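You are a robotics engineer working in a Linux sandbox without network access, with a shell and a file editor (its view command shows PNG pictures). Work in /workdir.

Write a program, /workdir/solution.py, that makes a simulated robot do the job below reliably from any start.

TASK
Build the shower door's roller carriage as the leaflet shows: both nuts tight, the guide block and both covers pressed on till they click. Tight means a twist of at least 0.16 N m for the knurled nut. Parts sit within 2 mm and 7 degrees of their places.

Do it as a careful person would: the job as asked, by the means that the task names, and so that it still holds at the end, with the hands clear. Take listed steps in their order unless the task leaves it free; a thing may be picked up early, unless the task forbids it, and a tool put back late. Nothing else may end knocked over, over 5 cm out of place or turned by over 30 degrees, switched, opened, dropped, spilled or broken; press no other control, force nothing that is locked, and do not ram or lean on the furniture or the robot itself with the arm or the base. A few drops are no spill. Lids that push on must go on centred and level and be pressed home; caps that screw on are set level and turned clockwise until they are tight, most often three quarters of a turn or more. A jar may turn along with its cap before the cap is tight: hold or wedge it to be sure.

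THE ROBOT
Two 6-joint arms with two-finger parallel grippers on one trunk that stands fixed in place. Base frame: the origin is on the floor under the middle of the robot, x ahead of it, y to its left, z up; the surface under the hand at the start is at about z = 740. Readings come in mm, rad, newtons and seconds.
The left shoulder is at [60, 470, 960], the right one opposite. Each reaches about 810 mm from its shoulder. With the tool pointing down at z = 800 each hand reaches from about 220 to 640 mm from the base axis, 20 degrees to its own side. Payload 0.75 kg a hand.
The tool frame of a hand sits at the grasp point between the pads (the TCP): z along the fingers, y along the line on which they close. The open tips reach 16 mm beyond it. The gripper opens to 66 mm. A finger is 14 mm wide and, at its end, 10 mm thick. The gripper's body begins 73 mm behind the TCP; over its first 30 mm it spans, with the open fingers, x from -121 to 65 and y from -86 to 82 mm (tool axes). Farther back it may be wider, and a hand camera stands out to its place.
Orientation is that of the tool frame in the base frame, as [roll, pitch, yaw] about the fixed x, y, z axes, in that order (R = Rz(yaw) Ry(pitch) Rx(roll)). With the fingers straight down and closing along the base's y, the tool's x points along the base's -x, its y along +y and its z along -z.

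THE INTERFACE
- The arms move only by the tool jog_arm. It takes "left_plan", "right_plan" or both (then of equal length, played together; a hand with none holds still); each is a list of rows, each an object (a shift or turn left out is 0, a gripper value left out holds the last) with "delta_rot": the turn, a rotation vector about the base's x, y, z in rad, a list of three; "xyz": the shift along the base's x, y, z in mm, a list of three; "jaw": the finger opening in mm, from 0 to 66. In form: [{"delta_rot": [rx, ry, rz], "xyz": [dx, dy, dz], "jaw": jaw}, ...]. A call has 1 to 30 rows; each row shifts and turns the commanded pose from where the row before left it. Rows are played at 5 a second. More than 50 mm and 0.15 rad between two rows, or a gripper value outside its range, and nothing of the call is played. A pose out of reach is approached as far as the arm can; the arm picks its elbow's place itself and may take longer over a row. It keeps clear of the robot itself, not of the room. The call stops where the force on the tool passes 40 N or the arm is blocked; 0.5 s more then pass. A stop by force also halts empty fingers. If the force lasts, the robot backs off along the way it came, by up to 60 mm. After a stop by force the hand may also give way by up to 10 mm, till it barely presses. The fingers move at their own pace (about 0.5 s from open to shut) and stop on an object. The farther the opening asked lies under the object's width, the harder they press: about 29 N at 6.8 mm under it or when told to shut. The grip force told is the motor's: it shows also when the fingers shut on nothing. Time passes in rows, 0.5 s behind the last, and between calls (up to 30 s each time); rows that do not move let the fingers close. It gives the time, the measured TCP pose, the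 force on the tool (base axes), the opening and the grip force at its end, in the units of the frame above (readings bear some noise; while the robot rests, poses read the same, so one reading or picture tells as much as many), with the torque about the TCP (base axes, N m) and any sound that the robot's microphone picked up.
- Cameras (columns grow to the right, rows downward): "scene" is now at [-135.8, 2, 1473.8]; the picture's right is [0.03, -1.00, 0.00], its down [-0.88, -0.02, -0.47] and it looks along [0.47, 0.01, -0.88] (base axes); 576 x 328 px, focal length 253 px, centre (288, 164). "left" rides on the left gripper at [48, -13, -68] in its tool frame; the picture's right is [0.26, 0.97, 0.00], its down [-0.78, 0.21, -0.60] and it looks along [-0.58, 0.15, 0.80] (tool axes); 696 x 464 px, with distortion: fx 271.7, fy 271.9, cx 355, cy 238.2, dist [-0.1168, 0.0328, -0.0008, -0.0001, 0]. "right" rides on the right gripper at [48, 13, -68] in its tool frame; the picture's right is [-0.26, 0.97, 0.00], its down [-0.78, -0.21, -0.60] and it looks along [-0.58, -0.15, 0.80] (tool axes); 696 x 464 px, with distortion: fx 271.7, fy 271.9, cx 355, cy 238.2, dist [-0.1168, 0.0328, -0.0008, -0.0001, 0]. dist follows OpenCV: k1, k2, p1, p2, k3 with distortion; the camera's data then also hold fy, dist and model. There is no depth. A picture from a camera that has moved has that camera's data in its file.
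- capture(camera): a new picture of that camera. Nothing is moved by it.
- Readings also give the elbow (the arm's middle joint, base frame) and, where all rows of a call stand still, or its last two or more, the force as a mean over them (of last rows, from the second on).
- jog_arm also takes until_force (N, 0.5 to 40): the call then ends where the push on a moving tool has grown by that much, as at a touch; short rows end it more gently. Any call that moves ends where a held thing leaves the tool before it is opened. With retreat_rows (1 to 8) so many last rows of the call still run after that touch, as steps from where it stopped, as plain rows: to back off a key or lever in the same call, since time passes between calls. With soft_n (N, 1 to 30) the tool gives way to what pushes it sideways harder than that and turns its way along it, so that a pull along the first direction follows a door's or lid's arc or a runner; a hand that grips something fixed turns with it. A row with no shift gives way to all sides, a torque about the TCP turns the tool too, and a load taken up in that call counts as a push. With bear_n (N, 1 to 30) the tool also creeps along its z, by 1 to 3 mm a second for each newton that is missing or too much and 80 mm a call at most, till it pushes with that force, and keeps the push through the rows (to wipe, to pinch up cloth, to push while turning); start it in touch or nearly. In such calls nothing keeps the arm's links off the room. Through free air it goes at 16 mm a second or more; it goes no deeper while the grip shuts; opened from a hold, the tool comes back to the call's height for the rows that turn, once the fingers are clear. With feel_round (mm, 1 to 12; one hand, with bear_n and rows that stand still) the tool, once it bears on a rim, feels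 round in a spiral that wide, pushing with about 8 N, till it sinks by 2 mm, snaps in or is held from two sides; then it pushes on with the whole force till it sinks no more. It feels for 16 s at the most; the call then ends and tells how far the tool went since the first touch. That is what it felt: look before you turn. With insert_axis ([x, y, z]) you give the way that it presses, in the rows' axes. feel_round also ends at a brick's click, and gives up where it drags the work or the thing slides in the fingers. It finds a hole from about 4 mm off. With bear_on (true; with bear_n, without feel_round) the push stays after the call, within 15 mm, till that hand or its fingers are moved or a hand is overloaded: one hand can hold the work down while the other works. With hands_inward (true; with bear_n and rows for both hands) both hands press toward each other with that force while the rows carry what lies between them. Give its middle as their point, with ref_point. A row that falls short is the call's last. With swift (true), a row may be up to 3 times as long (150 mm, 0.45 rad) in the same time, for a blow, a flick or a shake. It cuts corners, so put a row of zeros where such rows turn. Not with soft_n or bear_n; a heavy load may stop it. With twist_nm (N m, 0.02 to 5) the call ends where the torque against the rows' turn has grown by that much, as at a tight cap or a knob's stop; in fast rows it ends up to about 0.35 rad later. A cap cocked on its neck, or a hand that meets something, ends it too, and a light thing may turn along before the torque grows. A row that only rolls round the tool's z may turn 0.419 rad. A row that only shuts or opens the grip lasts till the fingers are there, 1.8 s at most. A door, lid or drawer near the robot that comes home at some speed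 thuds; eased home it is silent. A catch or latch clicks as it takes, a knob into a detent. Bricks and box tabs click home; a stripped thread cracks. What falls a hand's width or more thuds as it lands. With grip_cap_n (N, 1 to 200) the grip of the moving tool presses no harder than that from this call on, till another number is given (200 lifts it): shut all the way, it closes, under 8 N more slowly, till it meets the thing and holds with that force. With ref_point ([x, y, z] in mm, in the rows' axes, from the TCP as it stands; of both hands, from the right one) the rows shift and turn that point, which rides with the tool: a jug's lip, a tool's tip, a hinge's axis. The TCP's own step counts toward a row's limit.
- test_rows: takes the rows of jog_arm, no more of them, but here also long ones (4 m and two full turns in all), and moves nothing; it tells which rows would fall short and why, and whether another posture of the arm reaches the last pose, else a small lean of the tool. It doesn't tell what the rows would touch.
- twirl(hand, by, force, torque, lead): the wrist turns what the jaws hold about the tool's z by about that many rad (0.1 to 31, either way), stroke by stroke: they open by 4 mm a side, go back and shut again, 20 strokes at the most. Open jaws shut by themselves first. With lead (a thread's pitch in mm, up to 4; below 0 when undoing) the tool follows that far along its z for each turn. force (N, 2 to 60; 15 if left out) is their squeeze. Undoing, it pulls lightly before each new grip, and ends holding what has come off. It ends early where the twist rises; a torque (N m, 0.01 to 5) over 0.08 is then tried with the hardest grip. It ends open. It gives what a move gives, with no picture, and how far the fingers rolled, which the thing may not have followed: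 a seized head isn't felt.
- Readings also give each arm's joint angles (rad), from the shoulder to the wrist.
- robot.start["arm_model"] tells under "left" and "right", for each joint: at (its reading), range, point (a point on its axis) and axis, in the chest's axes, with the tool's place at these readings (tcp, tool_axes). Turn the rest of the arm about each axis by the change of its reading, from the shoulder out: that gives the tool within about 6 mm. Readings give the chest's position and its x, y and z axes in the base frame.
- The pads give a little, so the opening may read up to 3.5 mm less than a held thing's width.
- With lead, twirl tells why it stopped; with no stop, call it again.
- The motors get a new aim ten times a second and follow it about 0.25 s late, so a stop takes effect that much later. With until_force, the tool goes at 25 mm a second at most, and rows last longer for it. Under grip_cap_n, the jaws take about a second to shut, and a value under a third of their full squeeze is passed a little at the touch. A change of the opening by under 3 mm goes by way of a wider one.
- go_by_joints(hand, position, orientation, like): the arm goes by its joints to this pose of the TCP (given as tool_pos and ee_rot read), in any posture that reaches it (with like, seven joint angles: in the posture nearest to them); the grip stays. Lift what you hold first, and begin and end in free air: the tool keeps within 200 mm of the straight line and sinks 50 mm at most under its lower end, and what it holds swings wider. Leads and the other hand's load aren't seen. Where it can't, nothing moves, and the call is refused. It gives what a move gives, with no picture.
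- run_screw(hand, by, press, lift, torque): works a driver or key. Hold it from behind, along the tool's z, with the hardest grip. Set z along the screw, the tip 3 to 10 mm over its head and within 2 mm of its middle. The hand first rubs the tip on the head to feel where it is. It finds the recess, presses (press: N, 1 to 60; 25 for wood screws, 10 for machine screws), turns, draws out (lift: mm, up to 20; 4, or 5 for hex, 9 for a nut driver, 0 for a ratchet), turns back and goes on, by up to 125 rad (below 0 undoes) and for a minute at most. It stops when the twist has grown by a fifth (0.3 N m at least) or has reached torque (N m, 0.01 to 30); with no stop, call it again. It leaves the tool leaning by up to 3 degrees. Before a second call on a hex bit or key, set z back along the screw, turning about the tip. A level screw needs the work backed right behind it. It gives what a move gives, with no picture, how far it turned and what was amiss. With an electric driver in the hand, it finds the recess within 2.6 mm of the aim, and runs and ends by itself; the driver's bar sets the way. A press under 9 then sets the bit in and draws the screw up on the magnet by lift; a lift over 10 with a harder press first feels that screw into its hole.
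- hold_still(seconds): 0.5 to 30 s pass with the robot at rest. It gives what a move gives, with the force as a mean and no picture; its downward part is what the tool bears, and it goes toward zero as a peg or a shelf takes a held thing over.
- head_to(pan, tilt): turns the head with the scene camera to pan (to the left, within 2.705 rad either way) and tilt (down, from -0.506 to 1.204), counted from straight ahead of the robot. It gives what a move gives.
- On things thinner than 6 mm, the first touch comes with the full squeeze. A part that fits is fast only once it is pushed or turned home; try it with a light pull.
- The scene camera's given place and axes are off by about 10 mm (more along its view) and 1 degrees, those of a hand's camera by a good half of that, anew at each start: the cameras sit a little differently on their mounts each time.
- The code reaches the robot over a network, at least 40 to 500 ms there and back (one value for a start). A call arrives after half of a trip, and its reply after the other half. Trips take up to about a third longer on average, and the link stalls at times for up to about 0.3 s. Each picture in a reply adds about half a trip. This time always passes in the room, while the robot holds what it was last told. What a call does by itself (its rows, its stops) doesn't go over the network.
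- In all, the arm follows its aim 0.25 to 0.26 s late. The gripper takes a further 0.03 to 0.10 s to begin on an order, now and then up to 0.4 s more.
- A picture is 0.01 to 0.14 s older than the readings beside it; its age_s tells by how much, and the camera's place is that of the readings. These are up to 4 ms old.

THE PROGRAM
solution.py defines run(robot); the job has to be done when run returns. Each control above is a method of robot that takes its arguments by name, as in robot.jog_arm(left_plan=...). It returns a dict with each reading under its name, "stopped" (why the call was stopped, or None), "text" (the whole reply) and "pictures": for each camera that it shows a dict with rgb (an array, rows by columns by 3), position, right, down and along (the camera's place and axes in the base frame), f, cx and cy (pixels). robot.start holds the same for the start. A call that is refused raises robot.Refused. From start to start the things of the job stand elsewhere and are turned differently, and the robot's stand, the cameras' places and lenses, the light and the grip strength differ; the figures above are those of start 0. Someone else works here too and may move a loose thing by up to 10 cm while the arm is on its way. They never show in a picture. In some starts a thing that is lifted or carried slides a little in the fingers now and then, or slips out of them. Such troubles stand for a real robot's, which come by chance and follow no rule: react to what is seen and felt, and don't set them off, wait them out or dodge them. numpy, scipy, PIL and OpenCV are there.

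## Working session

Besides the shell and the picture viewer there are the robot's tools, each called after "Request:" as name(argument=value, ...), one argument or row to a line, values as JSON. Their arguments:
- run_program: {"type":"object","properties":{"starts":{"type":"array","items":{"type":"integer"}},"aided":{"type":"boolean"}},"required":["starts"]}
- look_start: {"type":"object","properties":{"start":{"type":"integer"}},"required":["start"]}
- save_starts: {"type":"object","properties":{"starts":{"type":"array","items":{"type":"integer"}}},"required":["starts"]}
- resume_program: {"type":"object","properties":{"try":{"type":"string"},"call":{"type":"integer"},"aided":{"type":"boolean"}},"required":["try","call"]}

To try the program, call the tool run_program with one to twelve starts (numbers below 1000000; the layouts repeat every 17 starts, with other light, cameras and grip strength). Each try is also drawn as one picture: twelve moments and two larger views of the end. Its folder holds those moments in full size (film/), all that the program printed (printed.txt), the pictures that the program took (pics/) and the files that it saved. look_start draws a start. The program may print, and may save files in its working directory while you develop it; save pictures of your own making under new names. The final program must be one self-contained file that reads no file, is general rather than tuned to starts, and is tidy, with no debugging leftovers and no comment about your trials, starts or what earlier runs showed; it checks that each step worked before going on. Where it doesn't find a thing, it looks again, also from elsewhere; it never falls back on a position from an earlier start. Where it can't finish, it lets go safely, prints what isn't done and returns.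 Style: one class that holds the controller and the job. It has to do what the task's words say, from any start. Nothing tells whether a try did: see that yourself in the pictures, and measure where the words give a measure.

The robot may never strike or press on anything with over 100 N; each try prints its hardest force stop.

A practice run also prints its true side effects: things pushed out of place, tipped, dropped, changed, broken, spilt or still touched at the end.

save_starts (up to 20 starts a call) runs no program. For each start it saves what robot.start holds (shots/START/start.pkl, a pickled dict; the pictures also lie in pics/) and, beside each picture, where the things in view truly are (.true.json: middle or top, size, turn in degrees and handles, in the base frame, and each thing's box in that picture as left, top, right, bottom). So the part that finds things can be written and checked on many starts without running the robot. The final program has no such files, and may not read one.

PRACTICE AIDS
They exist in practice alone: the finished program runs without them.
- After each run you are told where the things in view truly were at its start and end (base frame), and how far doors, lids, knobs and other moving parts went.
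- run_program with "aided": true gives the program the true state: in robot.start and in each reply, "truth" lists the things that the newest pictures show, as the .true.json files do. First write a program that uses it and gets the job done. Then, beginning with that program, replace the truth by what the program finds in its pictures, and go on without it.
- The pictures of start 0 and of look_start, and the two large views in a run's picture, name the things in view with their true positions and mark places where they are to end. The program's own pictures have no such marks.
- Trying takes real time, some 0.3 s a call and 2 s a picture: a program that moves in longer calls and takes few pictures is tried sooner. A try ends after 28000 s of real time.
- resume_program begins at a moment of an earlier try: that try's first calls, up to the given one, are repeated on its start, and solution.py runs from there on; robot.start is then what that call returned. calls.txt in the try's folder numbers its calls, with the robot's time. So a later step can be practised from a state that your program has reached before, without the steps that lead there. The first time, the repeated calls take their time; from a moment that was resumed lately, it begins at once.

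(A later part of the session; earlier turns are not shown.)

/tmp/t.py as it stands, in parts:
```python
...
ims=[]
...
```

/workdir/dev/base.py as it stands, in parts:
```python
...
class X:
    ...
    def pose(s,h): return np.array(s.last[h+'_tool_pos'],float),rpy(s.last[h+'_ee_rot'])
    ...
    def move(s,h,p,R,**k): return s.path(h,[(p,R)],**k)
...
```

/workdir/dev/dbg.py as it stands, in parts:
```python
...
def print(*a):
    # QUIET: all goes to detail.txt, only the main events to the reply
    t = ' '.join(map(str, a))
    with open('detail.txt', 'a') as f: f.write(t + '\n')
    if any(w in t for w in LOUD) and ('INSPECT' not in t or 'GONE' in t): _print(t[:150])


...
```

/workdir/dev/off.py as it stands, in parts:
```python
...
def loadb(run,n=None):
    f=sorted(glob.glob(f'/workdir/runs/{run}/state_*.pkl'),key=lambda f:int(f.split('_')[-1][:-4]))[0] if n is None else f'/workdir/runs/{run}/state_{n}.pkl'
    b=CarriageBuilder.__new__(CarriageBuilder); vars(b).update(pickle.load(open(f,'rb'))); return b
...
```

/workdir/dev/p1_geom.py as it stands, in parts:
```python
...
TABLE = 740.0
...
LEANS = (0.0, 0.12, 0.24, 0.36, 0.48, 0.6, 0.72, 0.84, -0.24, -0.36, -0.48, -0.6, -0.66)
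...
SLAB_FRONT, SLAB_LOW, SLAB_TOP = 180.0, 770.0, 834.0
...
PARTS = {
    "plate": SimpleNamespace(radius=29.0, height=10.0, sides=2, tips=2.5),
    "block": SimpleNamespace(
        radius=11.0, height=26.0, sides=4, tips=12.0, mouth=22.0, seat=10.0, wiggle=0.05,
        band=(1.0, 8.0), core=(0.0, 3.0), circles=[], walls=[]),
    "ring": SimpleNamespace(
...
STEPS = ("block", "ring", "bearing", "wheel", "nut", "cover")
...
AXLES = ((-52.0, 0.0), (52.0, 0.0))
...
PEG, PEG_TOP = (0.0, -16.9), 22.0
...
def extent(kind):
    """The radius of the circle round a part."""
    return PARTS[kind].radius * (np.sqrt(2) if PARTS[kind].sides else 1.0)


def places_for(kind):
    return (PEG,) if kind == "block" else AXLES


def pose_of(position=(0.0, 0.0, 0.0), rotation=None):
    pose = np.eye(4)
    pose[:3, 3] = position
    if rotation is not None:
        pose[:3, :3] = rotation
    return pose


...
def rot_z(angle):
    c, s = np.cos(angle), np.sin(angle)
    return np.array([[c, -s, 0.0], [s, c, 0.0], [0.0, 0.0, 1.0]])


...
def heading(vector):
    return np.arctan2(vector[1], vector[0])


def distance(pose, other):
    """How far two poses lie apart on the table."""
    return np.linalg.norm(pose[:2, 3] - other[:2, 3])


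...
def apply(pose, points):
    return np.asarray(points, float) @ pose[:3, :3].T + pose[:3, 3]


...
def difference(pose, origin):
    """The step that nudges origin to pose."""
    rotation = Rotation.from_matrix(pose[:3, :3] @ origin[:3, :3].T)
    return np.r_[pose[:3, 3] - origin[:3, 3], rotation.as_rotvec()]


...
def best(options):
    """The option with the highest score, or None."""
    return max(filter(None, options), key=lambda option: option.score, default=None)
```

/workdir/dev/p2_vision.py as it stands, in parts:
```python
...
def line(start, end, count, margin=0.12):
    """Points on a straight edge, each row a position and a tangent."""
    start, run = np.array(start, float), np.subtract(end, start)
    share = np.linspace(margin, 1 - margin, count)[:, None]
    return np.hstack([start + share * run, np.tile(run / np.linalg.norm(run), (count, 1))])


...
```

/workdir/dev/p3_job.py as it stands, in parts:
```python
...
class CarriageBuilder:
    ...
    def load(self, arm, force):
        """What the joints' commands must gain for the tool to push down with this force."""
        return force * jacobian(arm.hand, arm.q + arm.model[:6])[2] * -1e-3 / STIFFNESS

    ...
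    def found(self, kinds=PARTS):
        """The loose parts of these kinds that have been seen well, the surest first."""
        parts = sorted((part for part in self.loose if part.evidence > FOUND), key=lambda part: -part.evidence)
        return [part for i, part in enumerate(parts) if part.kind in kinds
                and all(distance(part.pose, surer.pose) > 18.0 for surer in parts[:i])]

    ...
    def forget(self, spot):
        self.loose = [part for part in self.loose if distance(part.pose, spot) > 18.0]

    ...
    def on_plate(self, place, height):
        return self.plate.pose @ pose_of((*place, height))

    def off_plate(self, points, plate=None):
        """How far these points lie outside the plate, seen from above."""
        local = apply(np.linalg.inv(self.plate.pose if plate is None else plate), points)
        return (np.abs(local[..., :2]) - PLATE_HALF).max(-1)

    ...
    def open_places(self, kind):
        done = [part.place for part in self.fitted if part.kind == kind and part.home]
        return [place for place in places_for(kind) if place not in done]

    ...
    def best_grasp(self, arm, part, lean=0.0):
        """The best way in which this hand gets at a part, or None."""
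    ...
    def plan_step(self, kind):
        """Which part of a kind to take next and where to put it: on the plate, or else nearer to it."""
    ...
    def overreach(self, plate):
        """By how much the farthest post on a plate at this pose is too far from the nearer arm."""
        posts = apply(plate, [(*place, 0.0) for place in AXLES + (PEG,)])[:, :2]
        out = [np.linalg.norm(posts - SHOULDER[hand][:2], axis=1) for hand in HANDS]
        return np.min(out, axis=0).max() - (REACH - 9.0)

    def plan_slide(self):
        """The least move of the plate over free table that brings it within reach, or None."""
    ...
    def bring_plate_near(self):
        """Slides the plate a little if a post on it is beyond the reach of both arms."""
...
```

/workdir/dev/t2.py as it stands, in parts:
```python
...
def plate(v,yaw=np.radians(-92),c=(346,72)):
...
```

```bash
cd /workdir/dev; export OMP_NUM_THREADS=1; cat > plansim.py <<'E'
from off import *
import copy
B=[loadb(r.split('/')[-1]) for r in glob.glob('/workdir/runs/02[67]*')]
def layout(seed):
    rng=np.random.default_rng(seed); b=copy.deepcopy(B[seed%len(B)]); b.sightings=[]; b.fitted=[]; b.loose=[]; b.dropped=set()
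    for a in b.arms: a.held=None
    b.plate.pose=pose_of((rng.uniform(250,490),rng.uniform(-160,160),TABLE),rot_z(rng.integers(4)*np.pi/2+rng.normal()*.25))
    c=b.plate.pose[:2,3]
    for kind in STEPS[::-1]:
        for _ in places_for(kind):
            while True:
                p=np.r_[c+(rng.uniform(-170,290),rng.uniform(-390,390)),TABLE]
                if not(180<p[0]<660 and abs(p[1])<420 and 215<np.hypot(*p[:2])<680 and np.linalg.norm(p[:2]-c)<420): continue
                if b.off_plate(p)<22+extent(kind): continue
                if all(np.linalg.norm(p-o.pose[:3,3])>extent(kind)+extent(o.kind)+19 for o in b.loose): break
            b.loose.append(SimpleNamespace(kind=kind,place=None,evidence=1.,pose=pose_of(p,rot_z(rng.uniform(0,6.3)))))
    y=c[1]+rng.uniform(-160,140); x=max([p.pose[0,3]+extent(p.kind)+25 for p in b.loose if abs(p.pose[1,3]-y)<240]+[570,c[0]+230])
    b.leaflet=pose_of((x,y,TABLE)); b.front=max(min(p.pose[0,3] for p in b.loose+[b.plate])+10,SLAB_FRONT+90)
    return b
def simulate(b,log):
    def take(g): log.append(('plate',g.gap)); return True
    def drag(arm,move): b.plate.pose=move@b.plate.pose
    b.take,b.drag=take,drag; b.view_of=lambda *a:None; b.spot_plate=lambda v:1
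    for kind in STEPS:
        for _ in range(6):
            if not b.open_places(kind): break
            b.bring_plate_near(); plan=b.plan_step(kind); log.append((kind,min(plan.grasp.gap,plan.put.gap)))
            b.forget(plan.grasp.part.pose); p=plan.put.part
            if p.place: b.fitted.append(SimpleNamespace(kind=kind,place=p.place,foot=PARTS[kind].seat,home=True))
            else: p.evidence=1.; b.loose.append(p)
        if b.open_places(kind): raise RuntimeError('loop '+kind)
if __name__=='__main__':
  for seed in (range(int(sys.argv[1]),int(sys.argv[2])) if len(sys.argv)==3 else map(int,sys.argv[2:])):
    b=layout(seed); log=[]; p0=b.plate.pose
    try: simulate(b,log); r='ok'
    except RuntimeError as e:
        k=[k for k in STEPS if b.open_places(k)][0]; r='FAIL %s over %.0f %s'%(e,b.overreach(b.plate.pose),[p.pose[:2,3].round().tolist() for p in b.found([k])])
    print(seed,r,'plate',p0[:2,3].round(),'%.0f'%np.degrees(heading(p0[:,0])),'moved %.0f'%distance(p0,b.plate.pose),'moves',len(log),'min gap',min([(round(float(g),1),k) for k,g in log],default=None),flush=True)
E
(timeout 560 python3 plansim.py 0 150 > /tmp/ps0.txt &) ; timeout 560 python3 plansim.py 150 300 > /tmp/ps1.txt; cat /tmp/ps0.txt /tmp/ps1.txt | wc -l; grep -h FAIL /tmp/ps?.txt
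```

```text
196
4 FAIL no hand can bring a block to its place over 28 [[536.0, 359.0]] plate [476.   4.] -81 moved 0 moves 0 min gap None
7 FAIL no hand can bring a ring to its place over -60 [[631.0, 19.0]] plate [400. 127.] 167 moved 0 moves 2 min gap (7.2, 'ring')
28 FAIL no hand can bring a cover to its place over -32 [[646.0, -10.0]] plate [454. 123.] -98 moved 0 moves 16 min gap (7.2, 'ring')
29 FAIL no hand can bring a ring to its place over -54 [[350.0, 366.0]] plate [262.   2.] -2 moved 0 moves 3 min gap (5.3, 'block')
31 FAIL no hand can bring a bearing to its place over -30 [[634.0, -5.0]] plate [ 467. -138.] 166 moved 0 moves 5 min gap (7.2, 'ring')
34 FAIL no hand can bring a ring to its place over -167 [[215.0, 34.0]] plate [251. 119.] 7 moved 0 moves 3 min gap (7.2, 'ring')
37 FAIL no hand can bring a ring to its place over -13 [[639.0, -18.0]] plate [419.  52.] 99 moved 21 moves 3 min gap (3.0, 'plate')
46 FAIL no hand can bring a wheel to its place over -15 [[635.0, -16.0]] plate [ 467. -135.] -170 moved 0 moves 8 min gap (7.2, 'ring')
51 FAIL no hand can bring a nut to its place over -12 [[645.0, 20.0]] plate [476. -62.] 108 moved 29 moves 13 min gap (3.0, 'plate')
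52 FAIL no hand can bring a nut to its place over -18 [[640.0, 3.0]] plate [398.  24.] 89 moved 0 moves 12 min gap (7.2, 'ring')
55 FAIL no hand can bring a wheel to its place over -38 [[634.0, -11.0]] plate [450. 119.] 21 moved 0 moves 10 min gap (7.2, 'ring')
69 FAIL no hand can bring a ring to its place over -34 [[642.0, -32.0]] plate [389.   9.] -104 moved 0 moves 3 min gap (7.2, 'ring')
73 FAIL no hand can bring a ring to its place over -42 [[629.0, -30.0]] plate [368. -63.] 4 moved 0 moves 2 min gap (6.0, 'ring')
74 FAIL no hand can bring a cover to its place over -12 [[653.0, 18.0]] plate [465.   7.] -93 moved 32 moves 13 min gap (3.0, 'plate')
77 FAIL no hand can bring a ring to its place over -12 [[637.0, -29.0]] plate [439.  16.] -113 moved 0 moves 3 min gap (7.2, 'ring')
85 FAIL no hand can bring a ring to its place over -73 [[456.0, -273.0]] plate [261.  -9.] 167 moved 0 moves 2 min gap (7.2, 'ring')
87 FAIL no hand can bring a bearing to its place over -68 [[657.0, -40.0]] plate [387.  91.] -158 moved 0 moves 6 min gap (6.0, 'block')
98 FAIL no hand can bring a block to its place over -5 [[659.0, -28.0]] plate [476. 112.] -170 moved 0 moves 0 min gap None
100 FAIL no hand can bring a nut to its place over -12 [[635.0, 26.0]] plate [450.  31.] 8 moved 39 moves 12 min gap (3.0, 'plate')
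150 FAIL no hand can bring a ring to its place over -188 [[484.0, -131.0]] plate [251. 138.] 23 moved 0 moves 2 min gap (7.2, 'ring')
159 FAIL no hand can bring a wheel to its place over -15 [[658.0, -13.0]] plate [444.  24.] 86 moved 32 moves 8 min gap (3.0, 'plate')
164 FAIL no hand can bring a ring to its place over -83 [[200.0, 305.0]] plate [268. -46.] 12 moved 0 moves 2 min gap (7.2, 'ring')
169 FAIL no hand can bring a bearing to its place over -74 [[620.0, 7.0]] plate [364.  84.] 15 moved 0 moves 5 min gap (7.2, 'ring')
174 FAIL no hand can bring a bearing to its place over -6 [[645.0, -18.0]] plate [471. 106.] 87 moved 0 moves 8 min gap (7.2, 'ring')
181 FAIL no hand can bring a cover to its place over -13 [[621.0, -4.0]] plate [439.  29.] -120 moved 0 moves 14 min gap (7.2, 'ring')
190 FAIL no hand can bring a nut to its place over -96 [[651.0, -15.0]] plate [ 378. -133.] -12 moved 0 moves 12 min gap (2.2, 'bearing')
194 FAIL no hand can bring a bearing to its place over -14 [[646.0, -33.0]] plate [458. 117.] -78 moved 0 moves 8 min gap (7.2, 'ring')
197 FAIL no hand can bring a bearing to its place over -3 [[635.0, 25.0]] plate [474.  91.] -107 moved 0 moves 7 min gap (7.2, 'ring')
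201 FAIL no hand can bring a block to its place over 25 [[494.0, -346.0]] plate [488.  12.] -101 moved 0 moves 0 min gap None
206 FAIL no hand can bring a ring to its place over -14 [[635.0, 9.0]] plate [457. -36.] 7 moved 49 moves 5 min gap (3.0, 'plate')
216 FAIL no hand can bring a wheel to its place over -13 [[617.0, -6.0]] plate [471.  74.] 104 moved 39 moves 11 min gap (3.0, 'plate')
223 FAIL no hand can bring a ring to its place over -15 [[648.0, -8.0]] plate [463. -29.] 174 moved 49 moves 3 min gap (3.0, 'plate')
230 FAIL no hand can bring a ring to its place over -77 [[200.0, -180.0]] plate [252.   5.] 17 moved 0 moves 2 min gap (7.0, 'block')
232 FAIL no hand can bring a block to its place over -21 [[660.0, 37.0]] plate [389.  54.] 177 moved 0 moves 0 min gap None
236 FAIL no hand can bring a ring to its place over 28 [[647.0, -14.0]] plate [449. -59.] -149 moved 0 moves 3 min gap (7.2, 'ring')
239 FAIL no hand can bring a ring to its place over -126 [[463.0, 199.0]] plate [254. -82.] 4 moved 0 moves 3 min gap (7.2, 'ring')
```

```bash
cd /workdir/dev; export OMP_NUM_THREADS=1; cat > t25.py <<'E'
from plansim import *
for seed in (4,201,236):
    b=layout(seed); g=b.plan_slide(); print(seed,'goal',None if g is None else difference(g,b.plate.pose),[(p.kind,apply(np.linalg.inv(b.plate.pose),p.pose[:3,3])[:2].round().tolist()) for p in b.loose if b.off_plate(p.pose[:3,3])<90])
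    for x in (-72.0, -26.0, 0.0, 26.0, 72.0):
        part = SimpleNamespace(kind="plate", place=(x,0), pose=b.on_plate((x,0), 0.0))
        print('  ',x,[(arm.hand[0],lean) for arm, lean in product(b.arms, LEANS[:8]) if b.best_grasp(arm, part, lean)])
b=layout(0); b.loose=[]; b.leaflet[0,3]=800
for y in (-150,0,100):
  for yaw in (0,.5,1.57,-1.57):
    row=[]
    for x in range(190,270,10):
        b.plate.pose=pose_of((0,y,TABLE),rot_z(yaw)); m=min(b.on_plate(p,0)[0,3] for p in AXLES+(PEG,)); b.plate.pose[0,3]=x-m; b.fitted=[]; worst=99
        for kind in STEPS:
            for place in places_for(kind):
                g=best(b.best_grasp(arm,SimpleNamespace(kind=kind,place=place,pose=b.on_plate(place,PARTS[kind].seat))) for arm in b.arms)
                worst=min(worst,g.gap if g else -9); b.fitted.append(SimpleNamespace(kind=kind,place=place,foot=PARTS[kind].seat,home=True))
        row.append((x,round(float(worst))))
    print(y,yaw,row)
E
python3 t25.py
```

```text
4 goal None [('cover', [113.0, 92.0]), ('bearing', [-126.0, 78.0]), ('bearing', [-160.0, -45.0]), ('ring', [17.0, -86.0])]
   -72.0 [('l', 0.0), ('l', 0.12), ('l', 0.24), ('l', 0.36), ('l', 0.48), ('l', 0.6), ('l', 0.72)]
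   -26.0 [('l', 0.12), ('l', 0.24), ('l', 0.36), ('l', 0.48), ('l', 0.6), ('l', 0.72)]
   0.0 [('l', 0.24), ('l', 0.36), ('l', 0.48), ('l', 0.6), ('l', 0.72), ('r', 0.36), ('r', 0.48), ('r', 0.6), ('r', 0.72), ('r', 0.84)]
   26.0 [('l', 0.36), ('r', 0.24), ('r', 0.36), ('r', 0.48), ('r', 0.6), ('r', 0.72), ('r', 0.84)]
   72.0 [('l', 0.72), ('r', 0.0), ('r', 0.12), ('r', 0.24), ('r', 0.36), ('r', 0.48), ('r', 0.6), ('r', 0.72), ('r', 0.84)]
201 goal None [('wheel', [12.0, -83.0]), ('bearing', [90.0, 74.0]), ('ring', [-60.0, -84.0])]
   -72.0 [('l', 0.0), ('l', 0.12), ('l', 0.24), ('l', 0.36), ('l', 0.48), ('l', 0.6), ('l', 0.72), ('l', 0.84)]
   -26.0 [('l', 0.24), ('l', 0.36), ('l', 0.48), ('l', 0.6), ('l', 0.72), ('l', 0.84)]
   0.0 [('l', 0.48), ('l', 0.6), ('l', 0.72), ('l', 0.84), ('r', 0.36), ('r', 0.48), ('r', 0.6), ('r', 0.72)]
   26.0 [('r', 0.24), ('r', 0.36), ('r', 0.48), ('r', 0.6), ('r', 0.72)]
   72.0 [('r', 0.0), ('r', 0.12), ('r', 0.24), ('r', 0.36), ('r', 0.48), ('r', 0.6), ('r', 0.72)]
236 goal None [('nut', [-128.0, -57.0]), ('wheel', [143.0, 5.0]), ('wheel', [148.0, 98.0])]
   -72.0 [('r', 0.24), ('r', 0.36), ('r', 0.48), ('r', 0.6)]
   -26.0 [('r', 0.12), ('r', 0.24), ('r', 0.36)]
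   0.0 [('r', 0.0), ('r', 0.12), ('r', 0.24), ('r', 0.36), ('r', 0.48)]
   26.0 [('r', 0.0), ('r', 0.12), ('r', 0.24), ('r', 0.36), ('r', 0.48)]
   72.0 [('r', 0.0), ('r', 0.12), ('r', 0.24), ('r', 0.36)]
-150 0 [(190, -9), (200, -9), (210, -9), (220, 3), (230, 6), (240, 7), (250, 7), (260, 7)]
-150 0.5 [(190, -9), (200, -9), (210, -9), (220, 3), (230, 6), (240, 7), (250, 6), (260, 7)]
-150 1.57 [(190, -9), (200, -9), (210, -9), (220, 2), (230, 3), (240, 5), (250, 4), (260, 7)]
-150 -1.57 [(190, -9), (200, -9), (210, 2), (220, 6), (230, 4), (240, 7), (250, 7), (260, 7)]
0 0 [(190, -9), (200, -9), (210, -9), (220, 2), (230, 6), (240, 7), (250, 7), (260, 7)]
0 0.5 [(190, -9), (200, -9), (210, -9), (220, 3), (230, 5), (240, 7), (250, 7), (260, 7)]
0 1.57 [(190, -9), (200, -9), (210, -9), (220, 1), (230, 5), (240, 6), (250, 5), (260, 7)]
0 -1.57 [(190, -9), (200, -9), (210, 4), (220, 6), (230, 6), (240, 7), (250, 7), (260, 7)]
100 0 [(190, -9), (200, -9), (210, -9), (220, 3), (230, 7), (240, 7), (250, 6), (260, 7)]
100 0.5 [(190, -9), (200, -9), (210, -9), (220, 3), (230, 6), (240, 6), (250, 5), (260, 6)]
100 1.57 [(190, -9), (200, -9), (210, -9), (220, -9), (230, 2), (240, 4), (250, 5), (260, 7)]
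100 -1.57 [(190, -9), (200, -9), (210, 3), (220, 5), (230, 4), (240, 7), (250, 7), (260, 7)]
```

```bash
cd /workdir/dev; export OMP_NUM_THREADS=1; cat > t26.py <<'E'
import json,cv2,numpy as np,pickle
L=pickle.load(open('layouts.pkl','rb')); ims=[]
for s in range(17):
    j=json.load(open(f'/workdir/shots/{s}/pics/000_scene.json')); im=cv2.imread(f'/workdir/shots/{s}/pics/000_scene.png')
    X,Y=np.meshgrid(np.arange(900,100,-3.),np.arange(650,-650,-3.),indexing='ij'); P=np.stack([X,Y,0*X+740],-1)-j['position']
    z=P@j['along']; u=P@j['right']/z*j['f']+j['cx']; v=P@j['down']/z*j['f']+j['cy']
    o=cv2.remap(im,np.float32(u),np.float32(v),cv2.INTER_LINEAR)
    for x in (200,300): cv2.line(o,(0,(900-x)//3),(25,(900-x)//3),(0,0,255),1); cv2.line(o,(200,(900-x)//3),(230,(900-x)//3),(0,0,255),1)
    cv2.putText(o,str(s),(5,20),0,.7,(0,0,255),2); ims.append(o)
ims+=[ims[0]*0]*3
cv2.imwrite('/tmp/a.png',np.vstack([np.hstack(ims[i:i+4]) for i in range(0,20,4)]))
E
python3 t26.py
```

```text
(no output)
```

View /tmp/a.png

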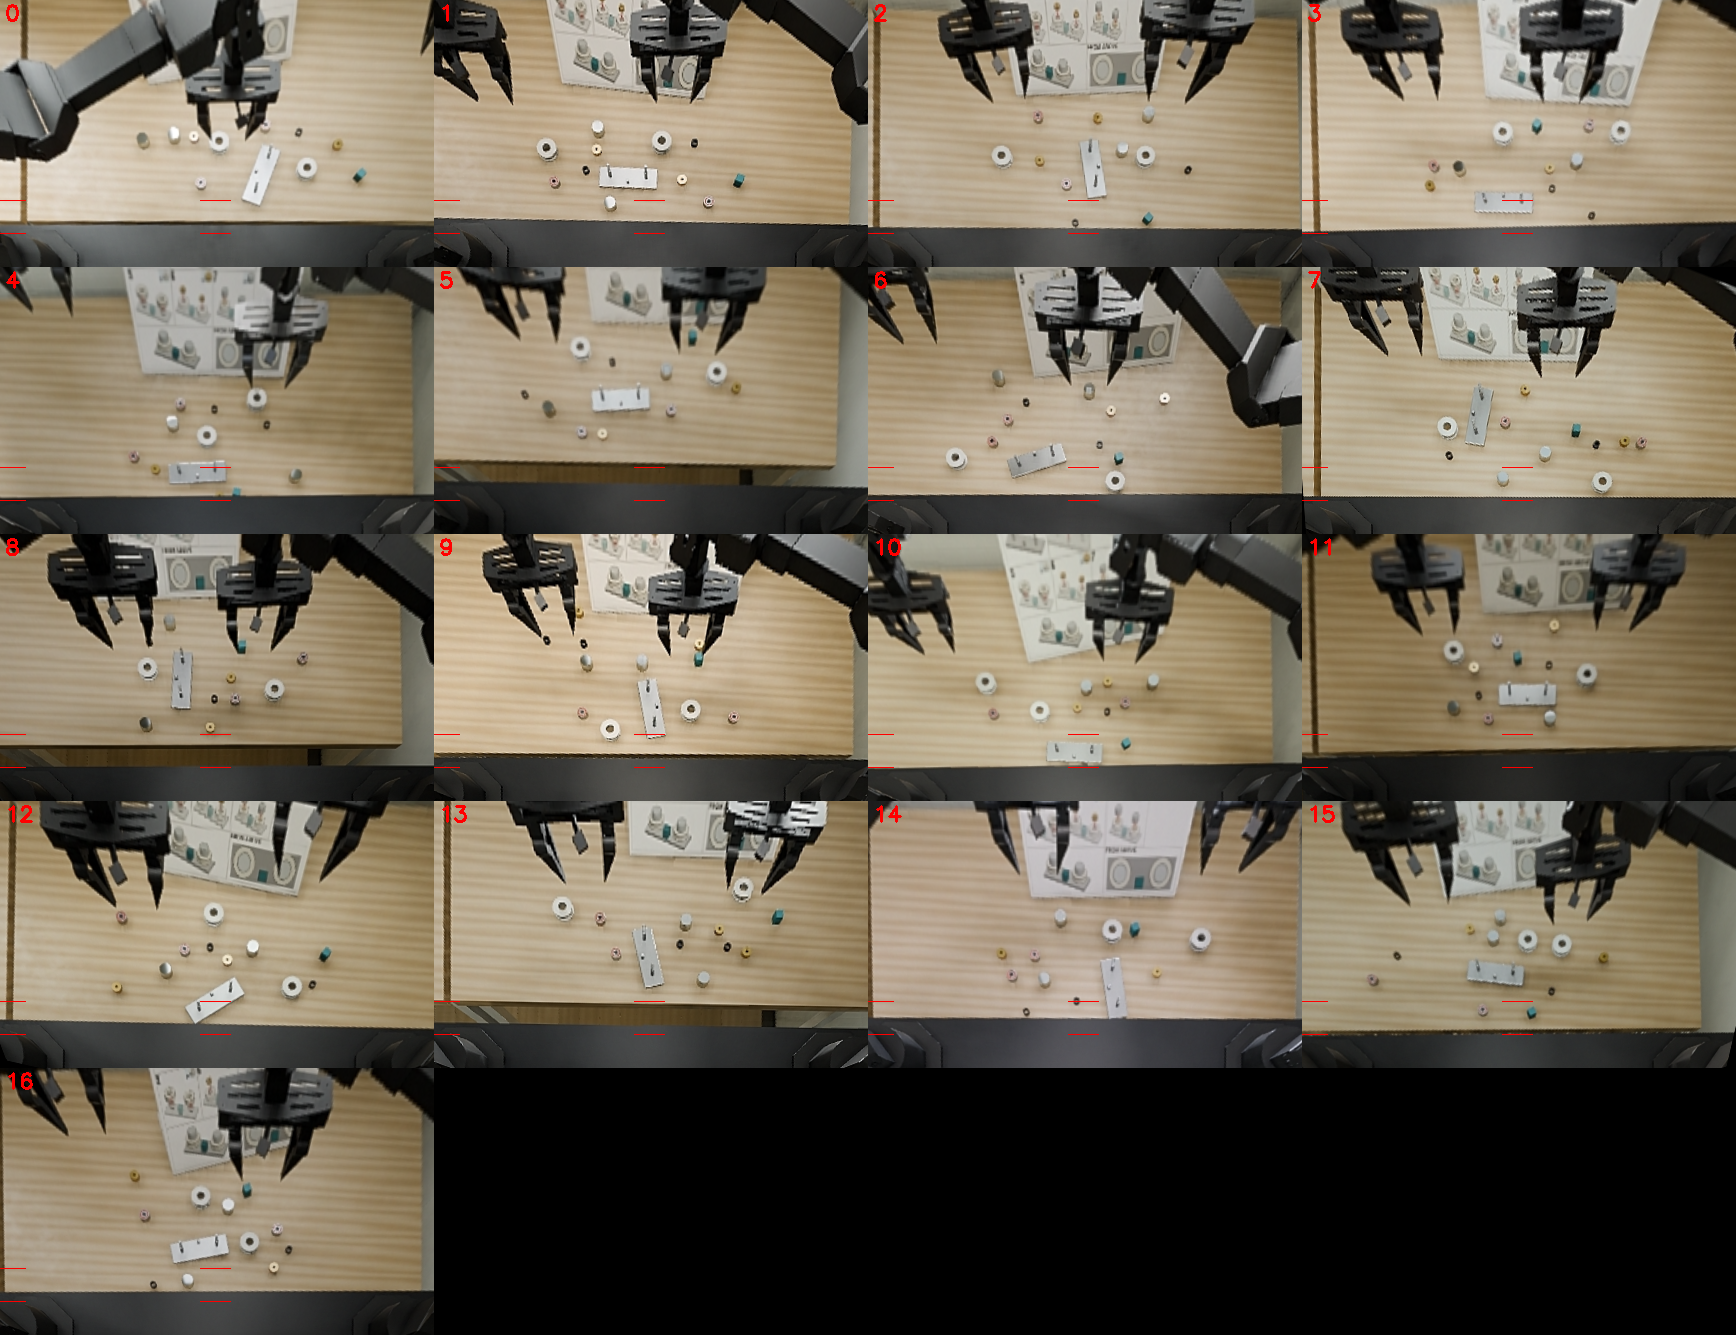

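```bash
cd /workdir; ls; ls dev; wc -l solution.py dev/p*.py; cmp solution.py dev/bak2/final_v1.py && echo same
```

```text
dev
pics
runs
shots
solution.py
start0
ba.pkl
ba.py
bak
bak2
base.py
dbg.py
dbgc.py
e1.py
e10.py
e11.py
e12.py
e2.py
e3.py
e4.py
e5.py
e6.py
e7.py
e8.py
e9.py
ed.py
errs.py
finger.pkl
fitfinger.py
fitfinger2.py
fitplate.py
full.py
kfit.py
kin.py
lay.py
layouts.pkl
lint.py
mk.py
mksv.py
mkviews.py
off.py
p1_geom.py
p1_old.txt
p2_vision.py
p3_job.py
p3_old.txt
plansim.py
pnp.pkl
pnp.py
post.py
replay.py
slides.py
t1.py
t10.py
t11.py
t12.py
t13.py
t14.py
t15.py
t16.py
t17.py
t18.py
t19.py
t2.py
t20.py
t21.py
t22.py
t23.py
t24.py
t25.py
t26.py
t3.py
t4.py
t5.py
t6.py
t7.py
t8.py
t9.py
tr.py
tw.py
vis.py
  1903 solution.py
   285 dev/p1_geom.py
   467 dev/p2_vision.py
  1151 dev/p3_job.py
    38 dev/plansim.py
    48 dev/pnp.py
    22 dev/post.py
  3914 total
same
```

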